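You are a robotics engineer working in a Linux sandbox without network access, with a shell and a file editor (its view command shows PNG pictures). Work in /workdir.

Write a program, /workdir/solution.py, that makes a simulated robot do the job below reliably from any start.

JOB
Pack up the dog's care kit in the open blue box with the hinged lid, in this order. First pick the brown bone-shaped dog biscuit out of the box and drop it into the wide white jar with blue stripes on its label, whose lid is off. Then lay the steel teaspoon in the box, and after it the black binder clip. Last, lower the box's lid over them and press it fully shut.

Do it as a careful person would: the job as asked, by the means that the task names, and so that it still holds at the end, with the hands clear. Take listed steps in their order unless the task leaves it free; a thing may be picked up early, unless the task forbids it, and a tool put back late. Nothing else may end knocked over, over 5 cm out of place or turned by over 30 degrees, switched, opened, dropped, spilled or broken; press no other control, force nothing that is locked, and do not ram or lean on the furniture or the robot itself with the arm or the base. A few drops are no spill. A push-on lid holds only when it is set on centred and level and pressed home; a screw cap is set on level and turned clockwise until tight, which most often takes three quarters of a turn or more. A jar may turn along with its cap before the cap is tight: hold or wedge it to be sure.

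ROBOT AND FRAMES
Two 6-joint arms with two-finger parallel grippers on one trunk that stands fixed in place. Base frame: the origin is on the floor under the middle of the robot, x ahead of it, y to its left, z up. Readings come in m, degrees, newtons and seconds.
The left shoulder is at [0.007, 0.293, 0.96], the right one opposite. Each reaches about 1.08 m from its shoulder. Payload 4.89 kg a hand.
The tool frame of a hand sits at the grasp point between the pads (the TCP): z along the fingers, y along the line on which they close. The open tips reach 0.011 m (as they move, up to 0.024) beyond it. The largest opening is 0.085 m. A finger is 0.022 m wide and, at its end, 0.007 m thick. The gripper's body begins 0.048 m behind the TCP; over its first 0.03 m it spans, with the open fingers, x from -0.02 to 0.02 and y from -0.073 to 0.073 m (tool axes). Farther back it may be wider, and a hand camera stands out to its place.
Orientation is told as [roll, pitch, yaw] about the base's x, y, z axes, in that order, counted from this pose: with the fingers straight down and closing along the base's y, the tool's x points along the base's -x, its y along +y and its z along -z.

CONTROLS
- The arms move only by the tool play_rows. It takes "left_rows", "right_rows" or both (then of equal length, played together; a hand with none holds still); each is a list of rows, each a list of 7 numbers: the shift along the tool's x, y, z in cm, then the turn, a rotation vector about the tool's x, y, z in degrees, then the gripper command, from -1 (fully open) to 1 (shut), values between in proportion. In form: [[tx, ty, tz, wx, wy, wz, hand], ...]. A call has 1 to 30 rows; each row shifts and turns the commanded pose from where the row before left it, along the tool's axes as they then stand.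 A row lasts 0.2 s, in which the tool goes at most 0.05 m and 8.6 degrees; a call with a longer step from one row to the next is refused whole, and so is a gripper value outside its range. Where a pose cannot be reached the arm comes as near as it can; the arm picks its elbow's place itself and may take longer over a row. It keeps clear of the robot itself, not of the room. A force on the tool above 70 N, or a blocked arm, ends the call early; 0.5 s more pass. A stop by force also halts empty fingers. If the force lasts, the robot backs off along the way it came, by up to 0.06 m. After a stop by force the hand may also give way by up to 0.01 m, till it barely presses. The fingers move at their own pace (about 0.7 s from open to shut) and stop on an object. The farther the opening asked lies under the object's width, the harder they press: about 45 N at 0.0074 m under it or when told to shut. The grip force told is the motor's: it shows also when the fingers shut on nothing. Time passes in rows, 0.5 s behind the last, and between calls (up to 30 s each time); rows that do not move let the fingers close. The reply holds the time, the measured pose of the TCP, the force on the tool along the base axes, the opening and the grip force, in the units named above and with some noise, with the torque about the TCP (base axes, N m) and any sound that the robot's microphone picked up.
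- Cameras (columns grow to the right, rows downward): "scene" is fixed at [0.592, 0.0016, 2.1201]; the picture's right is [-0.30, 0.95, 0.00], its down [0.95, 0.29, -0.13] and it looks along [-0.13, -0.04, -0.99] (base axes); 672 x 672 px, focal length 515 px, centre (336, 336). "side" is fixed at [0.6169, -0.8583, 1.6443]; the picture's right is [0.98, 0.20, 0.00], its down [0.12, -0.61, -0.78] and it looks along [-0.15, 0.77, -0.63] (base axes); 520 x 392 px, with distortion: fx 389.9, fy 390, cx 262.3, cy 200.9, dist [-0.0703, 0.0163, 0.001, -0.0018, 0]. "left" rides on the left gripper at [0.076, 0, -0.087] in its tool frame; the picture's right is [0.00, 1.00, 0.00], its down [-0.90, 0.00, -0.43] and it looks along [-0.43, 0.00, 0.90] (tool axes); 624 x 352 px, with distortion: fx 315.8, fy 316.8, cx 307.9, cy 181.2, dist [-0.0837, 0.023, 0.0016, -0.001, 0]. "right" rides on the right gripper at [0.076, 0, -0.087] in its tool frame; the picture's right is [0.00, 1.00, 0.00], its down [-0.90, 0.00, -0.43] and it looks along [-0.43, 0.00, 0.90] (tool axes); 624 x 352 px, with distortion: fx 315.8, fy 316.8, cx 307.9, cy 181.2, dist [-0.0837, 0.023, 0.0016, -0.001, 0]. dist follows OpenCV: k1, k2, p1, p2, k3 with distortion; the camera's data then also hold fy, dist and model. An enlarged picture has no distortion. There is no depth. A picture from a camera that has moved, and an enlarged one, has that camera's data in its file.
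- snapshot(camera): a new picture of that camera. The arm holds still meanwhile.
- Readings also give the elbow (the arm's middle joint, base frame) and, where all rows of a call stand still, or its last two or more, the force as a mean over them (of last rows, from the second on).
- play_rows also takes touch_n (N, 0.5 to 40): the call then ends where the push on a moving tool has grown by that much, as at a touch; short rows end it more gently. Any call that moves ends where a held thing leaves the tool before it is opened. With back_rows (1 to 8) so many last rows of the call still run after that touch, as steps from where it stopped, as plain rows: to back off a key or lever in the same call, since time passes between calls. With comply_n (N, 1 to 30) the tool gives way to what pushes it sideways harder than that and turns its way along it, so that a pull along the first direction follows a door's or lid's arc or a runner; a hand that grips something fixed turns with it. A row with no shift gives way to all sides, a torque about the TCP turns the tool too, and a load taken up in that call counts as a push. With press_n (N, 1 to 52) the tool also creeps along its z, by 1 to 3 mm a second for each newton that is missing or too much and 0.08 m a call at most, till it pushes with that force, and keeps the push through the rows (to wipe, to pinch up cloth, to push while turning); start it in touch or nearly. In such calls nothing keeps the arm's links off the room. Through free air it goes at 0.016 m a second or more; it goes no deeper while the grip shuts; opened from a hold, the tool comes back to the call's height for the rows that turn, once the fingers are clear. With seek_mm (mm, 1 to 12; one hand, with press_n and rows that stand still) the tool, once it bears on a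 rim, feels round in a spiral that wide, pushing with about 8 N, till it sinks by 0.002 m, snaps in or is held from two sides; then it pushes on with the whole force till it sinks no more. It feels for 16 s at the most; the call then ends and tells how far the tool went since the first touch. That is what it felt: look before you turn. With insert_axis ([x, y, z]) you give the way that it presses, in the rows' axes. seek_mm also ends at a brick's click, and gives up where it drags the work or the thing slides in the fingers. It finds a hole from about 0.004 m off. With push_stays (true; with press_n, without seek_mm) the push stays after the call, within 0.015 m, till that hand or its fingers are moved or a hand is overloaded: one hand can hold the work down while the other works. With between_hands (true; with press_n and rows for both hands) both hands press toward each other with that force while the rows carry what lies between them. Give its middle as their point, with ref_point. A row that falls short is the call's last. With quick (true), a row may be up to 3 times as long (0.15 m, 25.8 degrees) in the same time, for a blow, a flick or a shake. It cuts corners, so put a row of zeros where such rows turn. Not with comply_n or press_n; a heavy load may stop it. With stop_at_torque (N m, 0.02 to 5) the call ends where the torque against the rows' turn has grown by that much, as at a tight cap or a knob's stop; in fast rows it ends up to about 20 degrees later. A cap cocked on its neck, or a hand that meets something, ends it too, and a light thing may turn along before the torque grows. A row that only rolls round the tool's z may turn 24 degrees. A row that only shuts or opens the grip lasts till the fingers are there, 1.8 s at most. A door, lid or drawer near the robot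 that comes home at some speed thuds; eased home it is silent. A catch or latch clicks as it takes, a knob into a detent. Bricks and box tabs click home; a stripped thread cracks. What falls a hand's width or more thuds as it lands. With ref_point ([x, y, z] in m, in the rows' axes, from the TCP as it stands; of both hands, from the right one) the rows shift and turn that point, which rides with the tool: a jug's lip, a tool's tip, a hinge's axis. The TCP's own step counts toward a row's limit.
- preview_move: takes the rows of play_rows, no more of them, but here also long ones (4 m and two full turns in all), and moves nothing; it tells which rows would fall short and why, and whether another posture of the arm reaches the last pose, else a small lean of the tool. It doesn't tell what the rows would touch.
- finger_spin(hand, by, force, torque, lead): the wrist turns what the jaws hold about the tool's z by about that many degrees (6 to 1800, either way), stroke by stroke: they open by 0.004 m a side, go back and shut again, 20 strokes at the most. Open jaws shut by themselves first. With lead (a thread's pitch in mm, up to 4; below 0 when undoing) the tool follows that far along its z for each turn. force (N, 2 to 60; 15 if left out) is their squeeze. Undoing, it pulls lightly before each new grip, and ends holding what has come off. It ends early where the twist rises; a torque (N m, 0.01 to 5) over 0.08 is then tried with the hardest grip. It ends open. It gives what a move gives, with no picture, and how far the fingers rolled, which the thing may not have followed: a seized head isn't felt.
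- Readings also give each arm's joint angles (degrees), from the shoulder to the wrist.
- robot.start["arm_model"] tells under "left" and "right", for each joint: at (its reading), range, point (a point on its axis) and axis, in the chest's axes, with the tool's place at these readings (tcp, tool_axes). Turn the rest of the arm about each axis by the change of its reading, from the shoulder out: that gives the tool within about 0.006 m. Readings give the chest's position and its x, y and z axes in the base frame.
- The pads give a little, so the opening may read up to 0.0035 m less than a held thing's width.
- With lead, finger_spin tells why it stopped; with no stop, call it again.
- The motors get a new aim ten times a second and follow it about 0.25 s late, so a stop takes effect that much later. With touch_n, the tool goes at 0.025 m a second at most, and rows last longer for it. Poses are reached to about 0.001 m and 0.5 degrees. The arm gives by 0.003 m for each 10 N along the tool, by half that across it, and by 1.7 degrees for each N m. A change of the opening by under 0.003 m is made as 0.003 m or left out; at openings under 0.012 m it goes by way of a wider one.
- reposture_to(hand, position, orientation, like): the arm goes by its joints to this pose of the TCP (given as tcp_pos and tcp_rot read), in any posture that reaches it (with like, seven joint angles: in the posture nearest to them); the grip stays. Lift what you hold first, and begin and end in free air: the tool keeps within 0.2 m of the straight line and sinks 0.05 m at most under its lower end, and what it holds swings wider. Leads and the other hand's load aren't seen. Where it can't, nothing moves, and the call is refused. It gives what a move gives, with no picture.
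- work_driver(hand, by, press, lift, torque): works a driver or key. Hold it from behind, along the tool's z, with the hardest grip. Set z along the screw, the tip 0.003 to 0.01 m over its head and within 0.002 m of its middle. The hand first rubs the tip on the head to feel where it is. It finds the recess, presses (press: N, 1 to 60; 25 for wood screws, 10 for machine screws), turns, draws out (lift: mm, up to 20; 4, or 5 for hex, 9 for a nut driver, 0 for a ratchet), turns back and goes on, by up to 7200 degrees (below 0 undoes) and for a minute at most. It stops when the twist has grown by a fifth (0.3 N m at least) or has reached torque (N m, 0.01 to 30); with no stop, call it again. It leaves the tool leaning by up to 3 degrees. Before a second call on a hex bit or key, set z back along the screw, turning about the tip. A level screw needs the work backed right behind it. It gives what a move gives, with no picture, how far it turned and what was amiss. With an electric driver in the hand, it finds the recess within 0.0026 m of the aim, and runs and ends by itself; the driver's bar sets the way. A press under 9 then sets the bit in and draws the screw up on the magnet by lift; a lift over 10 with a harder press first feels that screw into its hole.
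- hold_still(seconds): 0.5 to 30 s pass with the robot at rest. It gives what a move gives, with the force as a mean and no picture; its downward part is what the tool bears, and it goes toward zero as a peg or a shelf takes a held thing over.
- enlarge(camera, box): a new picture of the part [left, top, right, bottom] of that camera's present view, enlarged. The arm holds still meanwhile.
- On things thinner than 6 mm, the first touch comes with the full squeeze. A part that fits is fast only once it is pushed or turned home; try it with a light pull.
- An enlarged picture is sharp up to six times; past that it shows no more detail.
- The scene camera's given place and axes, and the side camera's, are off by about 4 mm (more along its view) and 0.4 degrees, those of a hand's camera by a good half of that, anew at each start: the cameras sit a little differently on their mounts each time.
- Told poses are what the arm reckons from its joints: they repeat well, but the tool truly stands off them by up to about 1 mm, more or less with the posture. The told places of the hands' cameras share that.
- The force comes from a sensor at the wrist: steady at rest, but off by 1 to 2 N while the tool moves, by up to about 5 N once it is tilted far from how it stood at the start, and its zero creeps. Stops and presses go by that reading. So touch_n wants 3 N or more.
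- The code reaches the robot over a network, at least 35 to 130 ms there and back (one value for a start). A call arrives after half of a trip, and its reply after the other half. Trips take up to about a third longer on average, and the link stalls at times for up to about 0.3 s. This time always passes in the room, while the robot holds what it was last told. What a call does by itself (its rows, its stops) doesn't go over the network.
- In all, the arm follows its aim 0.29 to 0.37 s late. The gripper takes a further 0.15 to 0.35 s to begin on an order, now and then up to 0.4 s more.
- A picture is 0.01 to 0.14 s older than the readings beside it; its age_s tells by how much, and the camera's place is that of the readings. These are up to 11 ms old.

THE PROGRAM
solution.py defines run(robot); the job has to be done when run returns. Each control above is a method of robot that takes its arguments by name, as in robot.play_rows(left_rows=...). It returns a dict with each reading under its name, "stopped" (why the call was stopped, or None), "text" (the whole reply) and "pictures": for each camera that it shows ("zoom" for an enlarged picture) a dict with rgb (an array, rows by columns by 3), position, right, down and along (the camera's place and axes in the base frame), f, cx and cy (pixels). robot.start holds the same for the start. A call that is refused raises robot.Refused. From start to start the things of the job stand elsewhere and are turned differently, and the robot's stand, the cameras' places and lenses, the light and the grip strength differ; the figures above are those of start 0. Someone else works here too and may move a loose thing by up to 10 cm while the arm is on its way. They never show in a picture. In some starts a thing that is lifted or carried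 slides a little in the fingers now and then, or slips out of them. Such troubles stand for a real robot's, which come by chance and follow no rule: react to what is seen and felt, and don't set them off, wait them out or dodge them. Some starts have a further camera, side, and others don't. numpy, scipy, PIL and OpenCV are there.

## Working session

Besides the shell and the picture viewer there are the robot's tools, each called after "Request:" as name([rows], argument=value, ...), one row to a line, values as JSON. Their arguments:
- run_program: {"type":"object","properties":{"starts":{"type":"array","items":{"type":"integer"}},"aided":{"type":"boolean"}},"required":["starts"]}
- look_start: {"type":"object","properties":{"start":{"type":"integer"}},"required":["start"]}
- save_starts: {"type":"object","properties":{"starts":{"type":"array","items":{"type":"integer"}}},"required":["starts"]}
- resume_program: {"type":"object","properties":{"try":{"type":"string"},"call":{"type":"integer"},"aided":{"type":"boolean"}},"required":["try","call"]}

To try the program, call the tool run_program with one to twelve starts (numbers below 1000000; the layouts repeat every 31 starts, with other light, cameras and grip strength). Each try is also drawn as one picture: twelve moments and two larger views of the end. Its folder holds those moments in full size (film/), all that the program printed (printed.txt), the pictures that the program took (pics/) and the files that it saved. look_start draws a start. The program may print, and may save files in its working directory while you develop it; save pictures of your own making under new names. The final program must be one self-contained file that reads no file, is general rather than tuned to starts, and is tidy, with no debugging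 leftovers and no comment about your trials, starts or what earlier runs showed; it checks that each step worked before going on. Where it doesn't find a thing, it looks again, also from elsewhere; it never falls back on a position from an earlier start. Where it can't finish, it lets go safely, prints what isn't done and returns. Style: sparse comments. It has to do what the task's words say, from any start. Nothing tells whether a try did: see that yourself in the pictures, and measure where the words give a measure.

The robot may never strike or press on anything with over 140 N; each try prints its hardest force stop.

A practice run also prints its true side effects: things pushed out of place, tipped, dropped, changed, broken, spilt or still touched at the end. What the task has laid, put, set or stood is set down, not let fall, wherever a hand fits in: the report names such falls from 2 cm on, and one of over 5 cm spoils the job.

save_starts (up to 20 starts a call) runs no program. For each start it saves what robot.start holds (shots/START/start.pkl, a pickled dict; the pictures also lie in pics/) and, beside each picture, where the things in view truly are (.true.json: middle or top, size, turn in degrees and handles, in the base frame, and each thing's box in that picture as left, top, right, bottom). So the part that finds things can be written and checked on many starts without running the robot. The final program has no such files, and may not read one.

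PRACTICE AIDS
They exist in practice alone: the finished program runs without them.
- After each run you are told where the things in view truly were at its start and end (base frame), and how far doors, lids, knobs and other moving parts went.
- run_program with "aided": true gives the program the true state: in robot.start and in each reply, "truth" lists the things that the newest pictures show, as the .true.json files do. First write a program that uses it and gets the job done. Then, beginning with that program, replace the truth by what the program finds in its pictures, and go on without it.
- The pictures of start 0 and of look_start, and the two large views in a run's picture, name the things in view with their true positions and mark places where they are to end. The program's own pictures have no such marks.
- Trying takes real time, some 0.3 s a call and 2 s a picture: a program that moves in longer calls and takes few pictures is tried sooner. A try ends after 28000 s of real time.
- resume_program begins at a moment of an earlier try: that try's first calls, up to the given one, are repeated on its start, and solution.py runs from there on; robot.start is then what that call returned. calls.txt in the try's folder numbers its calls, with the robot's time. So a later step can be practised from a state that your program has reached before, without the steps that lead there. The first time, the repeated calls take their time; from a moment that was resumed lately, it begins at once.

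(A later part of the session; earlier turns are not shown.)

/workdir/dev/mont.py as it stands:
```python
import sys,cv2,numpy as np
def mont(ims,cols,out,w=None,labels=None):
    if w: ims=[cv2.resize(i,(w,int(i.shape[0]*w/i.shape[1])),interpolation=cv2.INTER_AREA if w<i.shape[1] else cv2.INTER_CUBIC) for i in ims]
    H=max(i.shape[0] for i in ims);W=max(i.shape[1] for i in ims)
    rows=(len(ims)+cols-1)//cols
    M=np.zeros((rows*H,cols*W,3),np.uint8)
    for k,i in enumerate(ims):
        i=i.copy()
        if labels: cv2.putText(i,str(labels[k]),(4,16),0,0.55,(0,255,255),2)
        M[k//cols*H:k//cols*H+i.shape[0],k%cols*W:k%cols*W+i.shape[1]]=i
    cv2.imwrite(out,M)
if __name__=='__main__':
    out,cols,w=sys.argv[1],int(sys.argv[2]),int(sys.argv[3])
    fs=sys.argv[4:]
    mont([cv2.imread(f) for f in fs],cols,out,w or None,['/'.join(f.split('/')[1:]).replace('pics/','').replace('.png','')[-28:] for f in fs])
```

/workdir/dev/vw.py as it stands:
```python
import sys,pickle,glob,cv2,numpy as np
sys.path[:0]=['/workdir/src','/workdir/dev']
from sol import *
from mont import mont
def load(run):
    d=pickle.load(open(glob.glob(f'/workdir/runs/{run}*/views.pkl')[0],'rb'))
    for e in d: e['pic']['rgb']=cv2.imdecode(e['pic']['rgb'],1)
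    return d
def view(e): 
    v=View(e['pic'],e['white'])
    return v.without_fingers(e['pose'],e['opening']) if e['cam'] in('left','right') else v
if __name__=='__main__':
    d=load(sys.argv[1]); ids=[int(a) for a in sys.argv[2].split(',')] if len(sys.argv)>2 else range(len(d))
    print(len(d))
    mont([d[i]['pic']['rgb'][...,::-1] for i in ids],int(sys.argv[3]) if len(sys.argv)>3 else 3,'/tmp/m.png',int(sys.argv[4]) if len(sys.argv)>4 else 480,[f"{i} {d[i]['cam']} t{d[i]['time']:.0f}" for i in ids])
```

Request:
resume_program(try="014_start43", call=14, aided=true)

```text
start 43: the program ran to its end; ended at 268 s after 136 calls; force stops 0; side effects: none; picture: runs/016_start43/film.png
truly, at the start (base frame, m): dog biscuit middle [0.62, -0.04, 0.925], turned 0.0 degrees; chew jar middle [0.681, -0.437, 0.966], turned -98.0 degrees; teaspoon middle [0.669, 0.176, 0.922], turned -25.0 degrees; lunch box top [0.62, -0.04, 0.919], turned -90.0 degrees; bag clip middle [0.505, 0.139, 0.923], turned 166.0 degrees; lunch box lid middle [0.732, -0.04, 1.025], turned to 105.0 degrees (shut 0.0, open 105.0); lunch box middle [0.62, -0.04, 0.936], turned -90.0 degrees
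truly, at the end (base frame, m): dog biscuit middle [0.678, -0.439, 0.925], turned -31.0 degrees; chew jar middle [0.681, -0.437, 0.966], turned -98.0 degrees; teaspoon middle [0.605, -0.038, 0.926], turned -89.0 degrees; lunch box top [0.621, -0.04, 0.919], turned -90.0 degrees; bag clip middle [0.642, -0.017, 0.927], turned 179.0 degrees; lunch box lid middle [0.618, -0.04, 0.982], turned to -0.0 degrees (shut 0.0, open 105.0)
truly, parts that move: lunch box lid turns from 0 (shut) to 105 (open) degrees: 105 at the start, -0 to 105 on the way, -0 at the end; pill drawer slides from 0 (shut) to 410 (open) mm: 0 at the start, 0 to 0 on the way, 0 at the end
Done: the biscuit is in the jar, the spoon and the clip are in the box, and its lid is shut.
```

```bash
cd /workdir; for r in 015_start39 016_start43; do echo == $r; grep -vE 'route|vantage' runs/$r/log.txt | cut -c1-150 | head -48; done
```

```text
== 015_start39
17 LOOK 0 left B(0.606 0.027 0.925 -2.0 0) J(0.586 -0.398 0.966 -101.0 0) S(0.595 0.169 0.922 89.0 0) C(0.491 0.348 0.923 140.0 0) X(0.620 -0.040 0.93
20 move > False R [.4197 -.3503 1.2690 0 -15 0] op .0851 .1000 Fz -.1000
20 LOOK 1 right
20 fit_box > (Box(0.6252 -0.0400 0.9103 3.1 113.9),.8244)
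20 fit_box > (Box(0.6253 -0.0398 0.9104 2.6 110.2),.8246)
20 fit_box > (Box(0.6251 -0.0399 0.9105 2.5 110.5),.8247)
20 fit_box > (Box(0.6251 -0.0399 0.9106 2.6 111.4),.8247)
20 fit_box > (Box(0.6602 -0.0337 0.9041 96.5 42.3),.6049)
20 fit_box > (Box(0.6251 -0.0399 0.9106 2.6 111.4),.8247)
20 fit_box > (Box(0.6241 -0.0404 0.9112 0.8 104.5),.8243)
20 fit_box > (Box(0.6386 -0.0303 0.9353 -49.3 54.6),.6092)
20 fit_box > (Box(0.6242 -0.0403 0.9110 0.9 104.8),.8243)
20 fit_box > (Box(0.6762 -0.0533 0.8779 91.8 69.0),.6297)
20 fit_box > (Box(0.6604 -0.0335 0.9031 95.4 42.0),.6053)
20 fit_box > (Box(0.6760 -0.0534 0.8781 91.8 69.0),.6297)
20 fit_box > (Box(0.6395 -0.0283 0.9347 -49.1 55.1),.6093)
20 fit_box > (Box(0.6620 -0.0342 0.9054 -89.3 30.7),.6130)
20 fit_box > (Box(0.6612 -0.0344 0.9055 -88.9 30.9),.6131)
28 move > False L [.4194 .1999 1.2694 0 -15 0] op .0851 0 Fz .1000
28 LOOK 2 left
30 move > False L [.4200 .3504 1.2695 -0 -15 -0] op .0851 .1000 Fz 0
32 move > False R [.4211 -.1998 1.2702 -0 -15 -0] op .0851 0 Fz .5000
32 LOOK 3 right
32 fit_box > (Box(0.6240 -0.0397 0.9114 0.0 103.7),.9639)
32 fit_box > (Box(0.6239 -0.0396 0.9113 0.1 103.8),.9637)
32 fit_box > (Box(0.6242 -0.0397 0.9112 0.0 103.8),.9640)
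35 move > False R [.4198 -.3506 1.2698 0 -15 0] op .0851 0 Fz -.6000
35 LOOK 4 right
35 spot_in v4 jar [.6650 0] (.2100,.7000) () > (.8589,[.5870 -.4000 0])
35 LOOK 5 scene
35 spot_in v5 jar [.6650 0] (.2100,.7000) () > (.9639,[.5825 -.4030 0])
35 spot_in v5 jar [.5870 -.4000 0] .0160 > (.9698,[.5830 -.4025 0])
35 spot_in v4 jar [.5825 -.4030 0] .0160 > (.8620,[.5875 -.4010 0])
35 search jar R > [.5870 -.4000 0] [3s]
38 grip .0520 > None R [.4200 -.3502 1.2697 -0 -15 -0] op .0524 0 Fz -.6000
42 move > False R [.6237 -.0390 1.0560 0 0 -0] op .0524 0 Fz .3000
42 LOOK 6 right
42 spot_in v6 biscuit [.6242 -.0397 0] .1200 > (.7873,[.6082 .0283 -183])
42 hold > None pen -1.00
44 move > False R [.6081 .0283 1.0553 0 0 0] op .0524 .1000 Fz .4000
44 LOOK 7 right
44 spot_in v7 biscuit [.6082 .0283 -183] .1200 > (.7771,[.6082 .0273 -183])
44 drag > ([.6082 .0273 .9514 0 0 -3],[.6082 -.0077 .9514 0 0 -3]) pen 0.00
47 grip 0 > None R [.6082 .0282 1.0556 0 0 -0] op 0 28 Fz .6000
48 move > False R [.6082 .0274 .9962 -0 -0 -3] op 0 28 Fz .5000
50 move > False R [.6085 .0270 .9715 -0 -0 -3] op 0 29 Fz .4000
53 move > True R [.6085 .0268 .9550 -0 -0 -3] op 0 28 Fz 1.3000
56 press 3 R [.6088 -.0075 .9552 -0 -0 -3] op 0 26 Fz 2.8
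== 016_start43
20 LOOK 0 left B(0.634 -0.102 0.925 5.0 0) J(0.681 -0.437 0.966 -98.0 0) S(0.669 0.176 0.922 -25.0 0) C(0.505 0.139 0.923 166.0 0) X(0.620 -0.040 0.93
23 move > False R [.4212 -.3516 1.2689 0 -15 0] op .0851 .1000 Fz .2000
23 LOOK 1 right
23 fit_box > (Box(0.6216 -0.0379 0.9140 2.5 112.7),.9001)
23 fit_box > (Box(0.6204 -0.0388 0.9157 -0.6 103.1),.9022)
23 fit_box > (Box(0.6204 -0.0390 0.9156 -0.5 103.1),.9052)
25 move > False R [.4198 -.3499 1.2702 -0 -15 -0] op .0851 .2000 Fz -.4000
25 LOOK 2 right
25 spot_in v2 jar [.6750 0] (.2100,.7000) () > (.8173,[.6810 -.4405 0])
25 LOOK 3 scene
25 spot_in v3 jar [.6750 0] (.2100,.7000) () > (.9449,[.6840 -.4510 0])
25 spot_in v3 jar [.6810 -.4405 0] .0160 > (.9488,[.6845 -.4520 0])
25 spot_in v2 jar [.6840 -.4510 0] .0160 > (.8193,[.6815 -.4400 0])
25 search jar R > [.6810 -.4405 0] [3s]
29 grip .0520 > None R [.4199 -.3499 1.2701 -0 -15 -0] op .0525 .1000 Fz -.3000
32 move > False R [.6186 -.0380 1.0598 0 0 0] op .0525 .1000 Fz -.3000
32 LOOK 4 right
32 spot_in v4 biscuit [.6204 -.0390 0] .1200 > (.7562,[.6354 -.1030 -177])
32 hold > None pen -1.00
34 move > False R [.6361 -.1031 1.0591 -0 0 0] op .0525 0 Fz 0
34 LOOK 5 right
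34 spot_in v5 biscuit [.6354 -.1030 -177] .1200 > (.8476,[.6354 -.1030 -176])
34 drag > ([.6354 -.1030 .9559 0 0 4],[.6354 -.0680 .9559 0 0 4]) pen 0.00
36 grip 0 > None R [.6362 -.1030 1.0588 -0 0 0] op 0 24 Fz .4000
38 move > False R [.6351 -.1038 1.0012 0 0 5] op 0 24 Fz .3000
40 move > False R [.6357 -.1027 .9758 0 0 4] op 0 23 Fz .1000
44 move > True R [.6361 -.1026 .9547 -0 0 4] op 0 24 Fz .8000
47 press 3 R [.6359 -.0681 .9548 -0 0 4] op 0 27 Fz 2.6
47 move > False R [.6359 -.0681 .9548 -0 0 4] op 0 27 Fz 2.6
49 move > False R [.6356 -.0672 .9986 -0 0 4] op 0 24 Fz -.7000
50 move > False R [.6352 -.1039 1.0603 0 -0 0] op 0 24 Fz .1000
52 grip .0520 > None R [.6354 -.1038 1.0600 -0 -0 0] op .0514 .1000 Fz 0
52 LOOK 6 right B(0.634 -0.068 0.925 5.0 0)
52 spot_in v6 biscuit [.6354 -.1030 -176] .1200 > (.7982,[.6344 -.0670 -176])
52 hold > Hold(off 0.000 t180 op 0.045 p0 r0) pen 0.00
54 grip .0450 > None R [.6354 -.1038 1.0600 -0 -0 0] op .0448 .2000 Fz .1000
55 move > False R [.6340 -.0664 .9869 0 -0 5] op .0448 .1000 Fz .3000
55 LOOK 7 right
55 spot_in v7 biscuit [.6344 -.0670 -176] .1200 > (.7300,[.6344 -.0680 -176])
57 move > False R [.6350 -.0680 .9812 -0 0 5] op .0448 0 Fz .4000
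59 move > False R [.6345 -.0678 .9618 0 -0 4] op .0448 .1000 Fz .1000
63 move > True R [.6344 -.0679 .9409 -0 -0 5] op .0448 0 Fz .6000
64 move > False R [.6343 -.0678 .9442 -0 -0 5] op .0448 .1000 Fz -.3000
64 LOOK 8 right
64 spot_in v8 biscuit [.6344 -.0680 -176] .0120 > (.6499,[.6334 -.0680 -176])
66 grip .0260 > None R [.6343 -.0678 .9442 -0 -0 5] op .0281 6.8 Fz -.3000
69 move > False R [.6348 -.0685 .9690 -0 -0 5] op .0281 7.1 Fz -.7000
69 pick biscuit R [.6354 -.1030 -177] > R Box(0.6204 -0.0390 0.9149 -0.5 103.1) [4s]
```

Request:
run_program(starts=[40,37,44,46,47,48,49,50,51,52,53,54], aided=true)

```text
start 40: the program ran to its end; ended at 224 s after 124 calls; force stops 0; side effects: none; picture: runs/017_start40/film.png
truly, at the start (base frame, m): dog biscuit middle [0.57, -0.09, 0.925], turned 0.0 degrees; chew jar middle [0.622, -0.437, 0.966], turned -142.0 degrees; teaspoon middle [0.46, 0.107, 0.922], turned 47.0 degrees; lunch box top [0.57, -0.09, 0.919], turned -90.0 degrees; bag clip middle [0.535, 0.257, 0.923], turned -66.0 degrees; lunch box lid middle [0.682, -0.09, 1.025], turned to 105.0 degrees (shut 0.0, open 105.0); lunch box middle [0.57, -0.09, 0.936], turned -90.0 degrees
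truly, at the end (base frame, m): dog biscuit middle [0.621, -0.441, 0.925], turned 33.0 degrees; chew jar middle [0.622, -0.437, 0.966], turned -142.0 degrees; teaspoon middle [0.554, -0.093, 0.926], turned 89.0 degrees; lunch box top [0.571, -0.09, 0.919], turned -90.0 degrees; bag clip middle [0.599, -0.111, 0.927], turned -90.0 degrees; lunch box lid middle [0.568, -0.09, 0.982], turned to -0.0 degrees (shut 0.0, open 105.0); treat pouch middle [0.585, 0.58, 1.005], turned -40.0 degrees; lid middle [0.7, 0.51, 1.014], turned 60.0 degrees; supplement bottle middle [0.725, 0.39, 0.965], turned -10.0 degrees; pill vial middle [0.7, 0.51, 0.966], turned 60.0 degrees
truly, parts that move: lunch box lid turns from 0 (shut) to 105 (open) degrees: 105 at the start, -0 to 105 on the way, -0 at the end; pill drawer slides from 0 (shut) to 410 (open) mm: 0 at the start, 0 to 0 on the way, 0 at the end; turntable tray turns from 0 (shut) to 360 (open) degrees: 0 at the start, 0 to 0 on the way, 0 at the end
Done: the biscuit is in the jar, the spoon and the clip are in the box, and its lid is shut.

start 37: the program ran to its end; ended at 305 s after 157 calls; force stops 0; side effects: none; picture: runs/017_start37/film.png
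truly, at the start (base frame, m): dog biscuit middle [0.62, -0.04, 0.925], turned 0.0 degrees; chew jar middle [0.717, -0.256, 0.966], turned -96.0 degrees; teaspoon middle [0.525, 0.218, 0.922], turned -16.0 degrees; lunch box top [0.62, -0.04, 0.919], turned -90.0 degrees; bag clip middle [0.788, 0.167, 0.923], turned -42.0 degrees; lunch box lid middle [0.732, -0.04, 1.025], turned to 105.0 degrees (shut 0.0, open 105.0)
truly, at the end (base frame, m): dog biscuit middle [0.71, -0.26, 0.925], turned -2.0 degrees; chew jar middle [0.717, -0.256, 0.966], turned -96.0 degrees; teaspoon middle [0.603, -0.032, 0.926], turned -89.0 degrees; lunch box top [0.621, -0.04, 0.919], turned -90.0 degrees; bag clip middle [0.638, 0.002, 0.927], turned 0.0 degrees; lunch box lid middle [0.618, -0.04, 0.982], turned to -0.0 degrees (shut 0.0, open 105.0)
truly, parts that move: lunch box lid turns from 0 (shut) to 105 (open) degrees: 105 at the start, -0 to 105 on the way, -0 at the end; pill drawer slides from 0 (shut) to 410 (open) mm: 0 at the start, 0 to 0 on the way, 0 at the end; turntable tray turns from 0 (shut) to 360 (open) degrees: 0 at the start, 0 to 0 on the way, 0 at the end
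Trouble: the fingers did not come down round the biscuit.
Done: the biscuit is in the jar, the spoon and the clip are in the box, and its lid is shut.

start 44: the program ran to its end; ended at 220 s after 122 calls; force stops 0; side effects: none; picture: runs/017_start44/film.png
truly, at the start (base frame, m): dog biscuit middle [0.62, -0.04, 0.925], turned 0.0 degrees; chew jar middle [0.617, -0.462, 0.966], turned -44.0 degrees; teaspoon middle [0.541, 0.195, 0.922], turned -17.0 degrees; lunch box top [0.62, -0.04, 0.919], turned -90.0 degrees; bag clip middle [0.56, 0.333, 0.923], turned 121.0 degrees; lunch box lid middle [0.732, -0.04, 1.025], turned to 105.0 degrees (shut 0.0, open 105.0); lunch box middle [0.62, -0.04, 0.936], turned -90.0 degrees; powder tub middle [0.85, -0.41, 0.973], turned -30.0 degrees; flea tabs box middle [0.911, -0.144, 0.986], turned -7.0 degrees
truly, at the end (base frame, m): dog biscuit middle [0.617, -0.464, 0.925], turned 4.0 degrees; chew jar middle [0.617, -0.462, 0.966], turned -44.0 degrees; teaspoon middle [0.602, -0.035, 0.926], turned -91.0 degrees; lunch box top [0.621, -0.04, 0.919], turned -90.0 degrees; bag clip middle [0.638, -0.023, 0.927], turned -180.0 degrees; lunch box lid middle [0.618, -0.04, 0.982], turned to -0.0 degrees (shut 0.0, open 105.0)
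truly, parts that move: lunch box lid turns from 0 (shut) to 105 (open) degrees: 105 at the start, -0 to 105 on the way, -0 at the end; pill drawer slides from 0 (shut) to 410 (open) mm: 0 at the start, 0 to 0 on the way, 0 at the end; turntable tray turns from 0 (shut) to 360 (open) degrees: 0 at the start, 0 to 0 on the way, 0 at the end
Done: the biscuit is in the jar, the spoon and the clip are in the box, and its lid is shut.

start 46: the program ran to its end; ended at 238 s after 131 calls; force stops 0; side effects: none; picture: runs/017_start46/film.png
truly, at the start (base frame, m): dog biscuit middle [0.62, 0.01, 0.925], turned 0.0 degrees; chew jar middle [0.618, -0.394, 0.966], turned -117.0 degrees; teaspoon middle [0.583, 0.23, 0.922], turned 17.0 degrees; lunch box top [0.62, 0.01, 0.919], turned -90.0 degrees; bag clip middle [0.549, 0.306, 0.923], turned 109.0 degrees; lunch box lid middle [0.732, 0.01, 1.025], turned to 105.0 degrees (shut 0.0, open 105.0); lunch box middle [0.62, 0.01, 0.936], turned -90.0 degrees
truly, at the end (base frame, m): dog biscuit middle [0.617, -0.395, 0.925], turned 30.0 degrees; chew jar middle [0.618, -0.394, 0.966], turned -118.0 degrees; teaspoon middle [0.604, 0.01, 0.926], turned 88.0 degrees; lunch box top [0.621, 0.009, 0.919], turned -90.0 degrees; bag clip middle [0.64, -0.01, 0.927], turned 179.0 degrees; lunch box lid middle [0.619, 0.009, 0.982], turned to -0.0 degrees (shut 0.0, open 105.0)
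truly, parts that move: lunch box lid turns from 0 (shut) to 105 (open) degrees: 105 at the start, -0 to 105 on the way, -0 at the end; pill drawer slides from 0 (shut) to 410 (open) mm: 0 at the start, 0 to 0 on the way, 0 at the end; turntable tray turns from 0 (shut) to 360 (open) degrees: 0 at the start, 0 to 0 on the way, 0 at the end
Trouble: the spoon is no longer under the hand.
Done: the biscuit is in the jar, the spoon and the clip are in the box, and its lid is shut.

start 47: the program ran to its end; ended at 227 s after 123 calls; force stops 0; side effects: none; picture: runs/017_start47/film.png
truly, at the start (base frame, m): dog biscuit middle [0.57, -0.09, 0.925], turned 0.0 degrees; chew jar middle [0.494, -0.322, 0.966], turned -124.0 degrees; teaspoon middle [0.479, 0.163, 0.922], turned -66.0 degrees; lunch box top [0.57, -0.09, 0.919], turned -90.0 degrees; bag clip middle [0.635, 0.233, 0.923], turned -75.0 degrees; lunch box lid middle [0.682, -0.09, 1.025], turned to 105.0 degrees (shut 0.0, open 105.0); lunch box middle [0.57, -0.09, 0.936], turned -90.0 degrees
truly, at the end (base frame, m): dog biscuit middle [0.494, -0.326, 0.925], turned 0.0 degrees; chew jar middle [0.494, -0.322, 0.966], turned -124.0 degrees; teaspoon middle [0.557, -0.093, 0.926], turned -88.0 degrees; lunch box top [0.571, -0.09, 0.919], turned -90.0 degrees; bag clip middle [0.597, -0.07, 0.927], turned -90.0 degrees; lunch box lid middle [0.568, -0.09, 0.982], turned to -0.0 degrees (shut 0.0, open 105.0); treat pouch middle [0.585, 0.58, 1.005], turned -40.0 degrees; lid middle [0.7, 0.51, 1.014], turned 60.0 degrees; supplement bottle middle [0.725, 0.39, 0.965], turned -10.0 degrees; pill vial middle [0.7, 0.51, 0.966], turned 60.0 degrees
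truly, parts that move: lunch box lid turns from 0 (shut) to 105 (open) degrees: 105 at the start, -0 to 105 on the way, -0 at the end; pill drawer slides from 0 (shut) to 410 (open) mm: 0 at the start, 0 to 0 on the way, 0 at the end; turntable tray turns from 0 (shut) to 360 (open) degrees: 0 at the start, 0 to 0 on the way, 0 at the end
Done: the biscuit is in the jar, the spoon and the clip are in the box, and its lid is shut.

start 48: the program ran to its end; ended at 249 s after 141 calls; force stops 0; side effects: none; picture: runs/017_start48/film.png
truly, at the start (base frame, m): dog biscuit middle [0.62, -0.04, 0.925], turned 0.0 degrees; chew jar middle [0.558, -0.234, 0.966], turned -110.0 degrees; teaspoon middle [0.505, 0.248, 0.922], turned -79.0 degrees; lunch box top [0.62, -0.04, 0.919], turned -90.0 degrees; bag clip middle [0.65, 0.242, 0.923], turned -45.0 degrees; lunch box lid middle [0.732, -0.04, 1.025], turned to 105.0 degrees (shut 0.0, open 105.0); lunch box middle [0.62, -0.04, 0.936], turned -90.0 degrees
truly, at the end (base frame, m): dog biscuit middle [0.558, -0.233, 0.925], turned 2.0 degrees; chew jar middle [0.558, -0.234, 0.966], turned -110.0 degrees; teaspoon middle [0.599, -0.031, 0.926], turned -95.0 degrees; lunch box top [0.621, -0.04, 0.919], turned -90.0 degrees; bag clip middle [0.646, -0.038, 0.927], turned -90.0 degrees; lunch box lid middle [0.618, -0.04, 0.982], turned to -0.0 degrees (shut 0.0, open 105.0)
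truly, parts that move: lunch box lid turns from 0 (shut) to 105 (open) degrees: 105 at the start, -0 to 105 on the way, -0 at the end; pill drawer slides from 0 (shut) to 410 (open) mm: 0 at the start, 0 to 0 on the way, 0 at the end
Trouble: the spoon slipped out of the fingers.
Done: the biscuit is in the jar, the spoon and the clip are in the box, and its lid is shut.

start 49: the program ran to its end; ended at 239 s after 130 calls; force stops 0; side effects: none; picture: runs/017_start49/film.png
truly, at the start (base frame, m): dog biscuit middle [0.57, -0.04, 0.925], turned 0.0 degrees; chew jar middle [0.488, -0.425, 0.966], turned -72.0 degrees; teaspoon middle [0.525, 0.191, 0.922], turned 24.0 degrees; lunch box top [0.57, -0.04, 0.919], turned -90.0 degrees; bag clip middle [0.74, 0.194, 0.923], turned 172.0 degrees; lunch box lid middle [0.682, -0.04, 1.025], turned to 105.0 degrees (shut 0.0, open 105.0); lunch box middle [0.57, -0.04, 0.936], turned -90.0 degrees
truly, at the end (base frame, m): dog biscuit middle [0.487, -0.428, 0.925], turned 0.0 degrees; chew jar middle [0.488, -0.425, 0.966], turned -72.0 degrees; teaspoon middle [0.553, -0.047, 0.926], turned 90.0 degrees; lunch box top [0.571, -0.04, 0.919], turned -90.0 degrees; bag clip middle [0.592, -0.041, 0.927], turned 89.0 degrees; lunch box lid middle [0.568, -0.04, 0.982], turned to -0.0 degrees (shut 0.0, open 105.0); lid middle [0.7, 0.56, 1.014], turned 60.0 degrees; treat pouch middle [0.585, 0.63, 1.005], turned -40.0 degrees; supplement bottle middle [0.725, 0.44, 0.965], turned -10.0 degrees
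truly, parts that move: lunch box lid turns from 0 (shut) to 105 (open) degrees: 105 at the start, -0 to 105 on the way, -0 at the end; pill drawer slides from 0 (shut) to 410 (open) mm: 0 at the start, 0 to 0 on the way, 0 at the end; turntable tray turns from 0 (shut) to 360 (open) degrees: 0 at the start, 0 to 0 on the way, 0 at the end
Done: the biscuit is in the jar, the spoon and the clip are in the box, and its lid is shut.

start 50: the program ran to its end; ended at 311 s after 176 calls; force stops 0; side effects: bag clip tipped; picture: runs/017_start50/film.png
truly, at the start (base frame, m): dog biscuit middle [0.57, -0.04, 0.925], turned 0.0 degrees; chew jar middle [0.677, -0.229, 0.966], turned -110.0 degrees; teaspoon middle [0.514, 0.118, 0.922], turned 18.0 degrees; lunch box top [0.57, -0.04, 0.919], turned -90.0 degrees; bag clip middle [0.633, 0.346, 0.923], turned -104.0 degrees; lunch box lid middle [0.682, -0.04, 1.025], turned to 105.0 degrees (shut 0.0, open 105.0)
truly, at the end (base frame, m): dog biscuit middle [0.673, -0.23, 0.925], turned 5.0 degrees; chew jar middle [0.677, -0.229, 0.966], turned -110.0 degrees; teaspoon middle [0.554, -0.05, 0.926], turned 86.0 degrees; lunch box top [0.571, -0.04, 0.919], turned -90.0 degrees; bag clip middle [0.575, -0.06, 0.944], turned -90.0 degrees; lunch box lid middle [0.568, -0.04, 0.982], turned to -0.0 degrees (shut 0.0, open 105.0); lid middle [0.7, 0.56, 1.014], turned 60.0 degrees; treat pouch middle [0.585, 0.63, 1.005], turned -40.0 degrees; supplement bottle middle [0.725, 0.44, 0.965], turned -10.0 degrees
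truly, parts that move: lunch box lid turns from 0 (shut) to 105 (open) degrees: 105 at the start, -0 to 105 on the way, -0 at the end; pill drawer slides from 0 (shut) to 410 (open) mm: 0 at the start, 0 to 0 on the way, 0 at the end; turntable tray turns from 0 (shut) to 360 (open) degrees: 0 at the start, 0 to 0 on the way, 0 at the end
Trouble: the spoon slipped out of the fingers.
Trouble: the clip slipped out of the fingers.
Done: the biscuit is in the jar, the spoon and the clip are in the box, and its lid is shut.

start 51: the program ran to its end; ended at 224 s after 125 calls; force stops 0; side effects: none; picture: runs/017_start51/film.png
truly, at the start (base frame, m): dog biscuit middle [0.62, -0.04, 0.925], turned 0.0 degrees; chew jar middle [0.53, -0.248, 0.966], turned -91.0 degrees; teaspoon middle [0.566, 0.157, 0.922], turned -105.0 degrees; lunch box top [0.62, -0.04, 0.919], turned -90.0 degrees; bag clip middle [0.681, 0.158, 0.923], turned -153.0 degrees; lunch box lid middle [0.732, -0.04, 1.025], turned to 105.0 degrees (shut 0.0, open 105.0)
truly, at the end (base frame, m): dog biscuit middle [0.528, -0.245, 0.925], turned 2.0 degrees; chew jar middle [0.53, -0.248, 0.966], turned -91.0 degrees; teaspoon middle [0.602, -0.035, 0.926], turned -91.0 degrees; lunch box top [0.62, -0.04, 0.919], turned -90.0 degrees; bag clip middle [0.65, -0.016, 0.927], turned -90.0 degrees; lunch box lid middle [0.618, -0.04, 0.982], turned to -0.0 degrees (shut 0.0, open 105.0)
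truly, parts that move: lunch box lid turns from 0 (shut) to 105 (open) degrees: 105 at the start, -0 to 105 on the way, -0 at the end; pill drawer slides from 0 (shut) to 410 (open) mm: 0 at the start, 0 to 0 on the way, 0 at the end
Done: the biscuit is in the jar, the spoon and the clip are in the box, and its lid is shut.

start 52: the program ran to its end; ended at 258 s after 140 calls; force stops 0; side effects: none; picture: runs/017_start52/film.png
truly, at the start (base frame, m): dog biscuit middle [0.62, -0.04, 0.925], turned 0.0 degrees; chew jar middle [0.616, -0.32, 0.966], turned -135.0 degrees; teaspoon middle [0.633, 0.248, 0.922], turned 8.0 degrees; lunch box top [0.62, -0.04, 0.919], turned -90.0 degrees; bag clip middle [0.624, 0.326, 0.923], turned -44.0 degrees; lunch box lid middle [0.732, -0.04, 1.025], turned to 105.0 degrees (shut 0.0, open 105.0)
truly, at the end (base frame, m): dog biscuit middle [0.612, -0.322, 0.925], turned 4.0 degrees; chew jar middle [0.616, -0.32, 0.966], turned -135.0 degrees; teaspoon middle [0.603, -0.044, 0.926], turned 91.0 degrees; lunch box top [0.621, -0.04, 0.919], turned -90.0 degrees; bag clip middle [0.647, -0.06, 0.927], turned -90.0 degrees; lunch box lid middle [0.618, -0.04, 0.982], turned to -0.0 degrees (shut 0.0, open 105.0)
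truly, parts that move: lunch box lid turns from 0 (shut) to 105 (open) degrees: 105 at the start, -0 to 105 on the way, -0 at the end; pill drawer slides from 0 (shut) to 410 (open) mm: 0 at the start, 0 to 0 on the way, 0 at the end; turntable tray turns from 0 (shut) to 360 (open) degrees: 0 at the start, 0 to 0 on the way, 0 at the end
Trouble: the biscuit is no longer under the hand.
Done: the biscuit is in the jar, the spoon and the clip are in the box, and its lid is shut.

start 53: the program ran to its end; ended at 241 s after 128 calls; force stops 0; side effects: none; picture: runs/017_start53/film.png
truly, at the start (base frame, m): dog biscuit middle [0.62, -0.04, 0.925], turned 0.0 degrees; chew jar middle [0.733, -0.235, 0.966], turned -62.0 degrees; teaspoon middle [0.5, 0.051, 0.922], turned -80.0 degrees; lunch box top [0.62, -0.04, 0.919], turned -90.0 degrees; bag clip middle [0.648, 0.395, 0.923], turned 121.0 degrees; lunch box lid middle [0.732, -0.04, 1.025], turned to 105.0 degrees (shut 0.0, open 105.0)
truly, at the end (base frame, m): dog biscuit middle [0.731, -0.235, 0.925], turned 0.0 degrees; chew jar middle [0.733, -0.235, 0.966], turned -62.0 degrees; teaspoon middle [0.605, -0.044, 0.926], turned -89.0 degrees; lunch box top [0.621, -0.04, 0.919], turned -90.0 degrees; bag clip middle [0.645, -0.022, 0.927], turned 179.0 degrees; lunch box lid middle [0.619, -0.04, 0.982], turned to -0.0 degrees (shut 0.0, open 105.0)
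truly, parts that move: lunch box lid turns from 0 (shut) to 105 (open) degrees: 105 at the start, -0 to 105 on the way, -0 at the end; pill drawer slides from 0 (shut) to 410 (open) mm: 0 at the start, 0 to 0 on the way, 0 at the end; turntable tray turns from 0 (shut) to 360 (open) degrees: 0 at the start, 0 to 0 on the way, 0 at the end; battery drawer slides from 0 (shut) to 410 (open) mm: 0 at the start, 0 to 0 on the way, 0 at the end
Done: the biscuit is in the jar, the spoon and the clip are in the box, and its lid is shut.

start 54: the program ran to its end; ended at 229 s after 124 calls; force stops 0; side effects: none; picture: runs/017_start54/film.png
truly, at the start (base frame, m): dog biscuit middle [0.57, 0.01, 0.925], turned 0.0 degrees; chew jar middle [0.709, -0.202, 0.966], turned -76.0 degrees; teaspoon middle [0.625, 0.201, 0.922], turned -118.0 degrees; lunch box top [0.57, 0.01, 0.919], turned -90.0 degrees; bag clip middle [0.491, 0.229, 0.923], turned 171.0 degrees; lunch box lid middle [0.682, 0.01, 1.025], turned to 105.0 degrees (shut 0.0, open 105.0); lunch box middle [0.57, 0.01, 0.936], turned -90.0 degrees
truly, at the end (base frame, m): dog biscuit middle [0.708, -0.203, 0.925], turned -4.0 degrees; chew jar middle [0.709, -0.202, 0.966], turned -76.0 degrees; teaspoon middle [0.557, 0.005, 0.926], turned -91.0 degrees; lunch box top [0.571, 0.01, 0.919], turned -90.0 degrees; bag clip middle [0.594, 0.005, 0.927], turned 179.0 degrees; lunch box lid middle [0.568, 0.01, 0.982], turned to -0.0 degrees (shut 0.0, open 105.0); supplement bottle middle [0.74, 0.35, 0.957], turned -20.0 degrees
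truly, parts that move: lunch box lid turns from 0 (shut) to 105 (open) degrees: 105 at the start, -0 to 105 on the way, -0 at the end; pill drawer slides from 0 (shut) to 410 (open) mm: 0 at the start, 0 to 0 on the way, 0 at the end; turntable tray turns from 0 (shut) to 360 (open) degrees: 0 at the start, 0 to 0 on the way, 0 at the end
Done: the biscuit is in the jar, the spoon and the clip are in the box, and its lid is shut.
```

```bash
cd /workdir; grep -vE 'route|vantage' runs/017_start50/log.txt | cut -c1-150 | awk '$1>=78' | head -130
```

```text
85 move > False R [.4198 -.3498 1.2702 -0 -15 -0] op .0524 0 Fz .7000
86 grip .0520 > None L [.4198 .3500 1.2700 0 -15 0] op .0524 .1000 Fz -1
89 move > False L [.5159 .1177 1.0545 0 -0 0] op .0524 0 Fz .4000
89 LOOK 15 left
89 spot_in v15 spoon [.5160 .1180 15] .1200 > (.7533,[.5170 .1200 16])
89 hold > Hold(off -0.008 t0 op 0.024 p0 r0) pen 0.00
92 grip .0240 > None L [.5159 .1178 1.0545 0 -0 0] op .0245 0 Fz -.4000
93 move > False L [.5089 .1179 .9841 -0 0 16] op .0245 .1000 Fz -.2000
93 LOOK 16 left
93 spot_in v16 spoon [.5170 .1200 16] .1200 > (.7167,[.5170 .1200 16])
96 move > False L [.5099 .1179 .9788 -0 -0 16] op .0245 .1000 Fz -.7000
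97 move > False L [.5089 .1178 .9594 0 -0 17] op .0245 0 Fz -.3000
101 move > True L [.5092 .1174 .9392 0 0 16] op .0245 0 Fz -.6000
102 move > False L [.5089 .1177 .9409 0 0 16] op .0245 0 Fz -.7000
102 LOOK 17 left
102 spot_in v17 spoon [.5170 .1200 16] .0120 > (.6531,[.5130 .1190 18])
105 grip 0 > None L [.5089 .1177 .9408 0 0 16] op .0068 37 Fz -.9000
107 move > False L [.5088 .1176 .9657 0 0 16] op .0068 37 Fz -1.1000
107 pick spoon L [.5170 .1200 16] > L Box(0.5718 -0.0393 0.9150 -0.2 104.0) [2s]
107 berth > [.5538 -.0392 90] pen 0.01
109 move RAISED the spoon slipped out of the fingers
109 lay_in_box RAISED the spoon slipped out of the fingers
111 move > False L [.5285 .0728 1.0552 -0 0 -0] op 0 28 Fz -.8000
112 grip .0520 > None L [.5284 .0727 1.0551 -0 0 -0] op .0521 0 Fz -.7000
112 LOOK 18 left S(0.479 0.083 0.922 20.0 13)
112 spot_in v18 spoon [.5285 .0723 39] .1200 > (.5991,[.4815 .0853 20]) [2s]
112 hold > Hold(off -0.008 t0 op 0.024 p-16 r0) pen 0.00
116 grip .0240 > None L [.5284 .0727 1.0551 -0 0 -0] op .0239 .1000 Fz -.5000
117 move > False L [.4679 .0799 .9859 5 -15 20] op .0239 .1000 Fz .2000
117 LOOK 19 left
117 spot_in v19 spoon [.4815 .0853 20] .1200 > (.5715,[.4875 .0873 20])
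120 move > False L [.4742 .0825 .9819 5 -15 20] op .0239 .1000 Fz -.6000
121 move > False L [.4735 .0825 .9606 5 -15 19] op .0239 .1000 Fz .1000
126 move > True L [.4736 .0825 .9413 5 -15 19] op .0239 0 Fz .6000
127 move > False L [.4736 .0825 .9430 5 -15 19] op .0239 .1000 Fz 0
127 LOOK 20 left
127 spot_in v20 spoon [.4875 .0873 20] .0120 > (.5782,[.4915 .0883 20])
129 grip 0 > None L [.4736 .0824 .9429 5 -15 20] op .0065 36 Fz .3000
132 move > False L [.4737 .0824 .9686 5 -15 20] op .0065 36 Fz -1.4000
132 pick spoon L [.4815 .0853 20] > L Box(0.5718 -0.0393 0.9150 -0.2 104.0) [2s]
132 berth > [.5538 -.0392 90] pen 0.02
135 move > False L [.5527 -.0545 1.0049 16 -0 89] op .0065 36 Fz .2000
135 LOOK 21 left S(0.554 -0.050 0.984 87.0 13)
135 check_load L v21 > None Hold(off -0.008 t0 op 0.006 p-16 r0)
135 LOOK 22 right
135 fit_box > (Box(0.5707 -0.0409 0.9150 -1.0 104.0),.9279)
135 berth > [.5527 -.0406 89] pen 0.02
137 move > False L [.5530 -.0555 1.0012 16 0 89] op .0065 36 Fz -.2000
139 move > False L [.5519 -.0549 .9651 16 -1 89] op .0065 36 Fz -.9000
143 move > True L [.5522 -.0552 .9469 16 -1 89] op .0065 36 Fz .2000
144 move > False L [.5524 -.0550 .9479 16 -1 89] op .0065 36 Fz -1.3000
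146 grip .0160 > None L [.5524 -.0550 .9479 16 -1 89] op .0161 .1000 Fz -1.1000
148 move > False L [.5523 -.0545 .9980 16 -1 89] op .0161 .1000 Fz -1.1000
148 lay_in_box L > None
151 move > False L [.5713 -.0412 1.0593 -0 0 0] op .0161 0 Fz -.7000
152 grip .0520 > None L [.5715 -.0412 1.0592 -0 0 0] op .0521 0 Fz -1
152 LOOK 23 left S(0.553 -0.050 0.926 86.0 13)
152 LOOK 24 right
152 fit_box > (Box(0.5711 -0.0393 0.9150 -0.4 104.0),.9693)
152 spot_in v23 spoon [.5711 -.0393] .1200 > (.8200,[.5551 -.0493 86]) [2s]
152 strays L (spoon) > () [2s]
158 move > False L [.4188 .3499 1.2698 -0 -15 -0] op .0521 0 Fz -.8000
158 LOOK 25 left
158 spot_in v25 clip [.6250 0] (.2100,.7000) () > (.8768,[.6170 .3530 -14]) [3s]
158 LOOK 26 scene
158 spot_in v26 clip [.6250 0] (.2100,.7000) () > (.6804,[.6050 .3340 -18]) [3s]
158 spot_in v26 clip [.6170 .3530 -14] .0160 > (.6804,[.6050 .3340 -18])
158 spot_in v25 clip [.6050 .3340 -18] .0160 > (.8768,[.6170 .3530 -12])
158 search clip L () > [.6170 .3530 -14] [7s]
167 move > False L [.6181 .3530 1.0556 0 -0 0] op .0521 .1000 Fz -.5000
167 LOOK 27 left
167 spot_in v27 clip [.6170 .3530 -14] .1200 > (.8318,[.6180 .3520 -14])
167 hold > Hold(off 0.000 t0 op 0.049 p0 r0) pen 0.00
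169 grip .0490 > None L [.6179 .3540 1.0555 0 -0 0] op .0487 .1000 Fz -.6000
170 move > False L [.6176 .3519 .9818 -0 -0 -14] op .0487 .1000 Fz -.9000
170 LOOK 28 left
170 spot_in v28 clip [.6180 .3520 -14] .1200 > (.8211,[.6190 .3510 -14])
172 move > False L [.6193 .3504 .9762 -0 -0 -13] op .0487 0 Fz -.7000
174 move > False L [.6192 .3510 .9564 0 0 -13] op .0487 0 Fz -.3000
178 move > True L [.6193 .3513 .9365 0 0 -13] op .0487 .3000 Fz .1000
179 move > False L [.6194 .3510 .9400 0 0 -13] op .0487 .1000 Fz -.7000
179 LOOK 29 left
179 spot_in v29 clip [.6190 .3510 -14] .0120 > (.6663,[.6180 .3510 -12])
182 grip 0 > None L [.6194 .3510 .9403 0 0 -13] op .0319 38 Fz -.4000
184 move > False L [.6191 .3513 .9646 0 0 -13] op .0319 38 Fz -1.5000
184 pick clip L [.6180 .3520 -14] > L Box(0.5711 -0.0393 0.9152 -0.4 104.0)
184 berth > [.5804 -.0593 -.3793] pen 0.15
188 move RAISED the clip slipped out of the fingers
188 lay_in_box RAISED the clip slipped out of the fingers
189 move > False L [.5803 .2114 1.0560 -0 -0 0] op 0 30 Fz -.9000
190 grip .0520 > None L [.5801 .2114 1.0556 -0 -0 0] op .0524 0 Fz -1.6000
190 LOOK 30 left C(0.632 0.258 0.940 -94.0 97)
190 spot_in v30 clip [.5803 .2113 -5] .1200 > (.3743,[.6323 .2533 -130])
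193 move > False L [.4212 .3503 1.2702 -0 -15 -0] op .0524 0 Fz -.8000
193 LOOK 31 left
193 spot_in v31 clip [.6250 0] (.2100,.7000) () > (.7477,[.6340 .2590 -9]) [3s]
193 LOOK 32 scene
193 spot_in v32 clip [.6250 0] (.2100,.7000) () > (.5522,[.6240 .2400 -186]) [3s]
193 spot_in v32 clip [.6340 .2590 -9] .0160 > (.5511,[.6210 .2400 -22])
193 spot_in v31 clip [.6240 .2400 -186] .0160 > (.6534,[.6330 .2570 64])
193 search clip L () > [.6340 .2590 -9] [7s]
203 move > False L [.6347 .2592 1.0555 0 -0 -0] op .0524 0 Fz -.2000
203 LOOK 33 left
203 spot_in v33 clip [.6340 .2590 -9] .1200 > (.5886,[.6370 .2590 -182])
203 hold > Hold(off 0.000 t180 op 0.049 p0 r0) pen 0.00
205 grip .0490 > None L [.6348 .2595 1.0551 0 0 -0] op .0496 0 Fz -.8000
206 move > False L [.6370 .2593 .9819 -0 -0 -1] op .0496 0 Fz 0
206 LOOK 34 left
206 spot_in v34 clip [.6370 .2590 -182] .1200 > (.6019,[.6370 .2590 -3])
208 move > False L [.6372 .2592 .9765 -0 -0 -3] op .0496 .1000 Fz -.6000
210 move > False L [.6369 .2593 .9563 -0 -0 -3] op .0496 .1000 Fz -.5000
214 move > True L [.6372 .2593 .9363 -0 -0 -3] op .0496 .2000 Fz .4000
215 move > False L [.6371 .2591 .9399 -0 -0 -3] op .0496 .1000 Fz 0
215 LOOK 35 left
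215 spot_in v35 clip [.6370 .2590 -3] .0120 > (.5698,[.6400 .2580 -182])
218 grip 0 > None L [.6372 .2591 .9401 0 -0 -3] op .0319 38 Fz 0
220 move > False L [.6371 .2590 .9650 -0 -0 -3] op .0319 38 Fz -.3000
220 pick clip L [.6370 .2590 -182] > L Box(0.5711 -0.0393 0.9150 -0.4 104.0)
220 berth > [.5804 -.0593 -.3793] pen 0.15
225 move > False L [.5803 -.0599 1.0011 0 0 -0] op .0319 37 Fz -.5000
225 LOOK 36 left C(0.575 -0.060 1.001 -90.0 97)
225 check_load L v36 > None Hold(off 0.000 t360 op 0.032 p0 r0)
225 LOOK 37 right
225 fit_box > (Box(0.5707 -0.0397 0.9150 -0.4 104.0),.9513)
225 berth > [.5800 -.0598 -.4198] pen 0.15
227 move > False L [.5797 -.0595 .9970 0 -0 -0] op .0319 38 Fz -.3000
229 move > False L [.5800 -.0595 .9629 0 -0 -0] op .0319 38 Fz -.5000
233 move > True L [.5802 -.0599 .9441 0 -0 -0] op .0319 38 Fz -.1000
234 move > False L [.5801 -.0601 .9450 0 -0 -0] op .0319 38 Fz -.7000
235 grip .0410 > None L [.5801 -.0601 .9451 0 -0 -0] op .0409 .1000 Fz -.8000
```

```bash
cd /workdir; python3 dev/vw.py 017_start50 27,29,30,33,34,35,36,38,31 3 620; grep -vE 'route|vantage' runs/017_start50/log.txt | cut -c1-150 | awk '$1>=236' | head -14
```

```text
48
237 move > False L [.5800 -.0598 .9953 0 -0 -0] op .0409 0 Fz -1
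237 lay_in_box L > None
238 move > False L [.5706 -.0395 1.0584 -0 -0 0] op .0409 0 Fz -1.3000
239 grip .0520 > None L [.5706 -.0395 1.0584 -0 -0 0] op .0515 .2000 Fz -.8000
239 LOOK 38 left C(0.575 -0.060 0.944 -90.0 97) X(0.570 -0.040 0.936 -90.0 0)
239 LOOK 39 right
239 fit_box > (Box(0.5711 -0.0392 0.9150 -0.4 104.0),.9702)
239 spot_in v38 spoon [.5711 -.0392] .1200 > (.7705,[.5551 -.0492 86])
239 spot_in v38 clip [.5711 -.0392] .1200 > (.7234,[.5801 -.0592 -180])
239 strays L (spoon,clip) > () [3s]
245 move > False L [.4199 .3487 1.2710 -0 -15 -0] op .0515 0 Fz .1000
245 LOOK 40 left
245 LOOK 41 right
245 fit_box > (Box(0.5724 -0.0396 0.9153 0.1 104.3),.9649)
```

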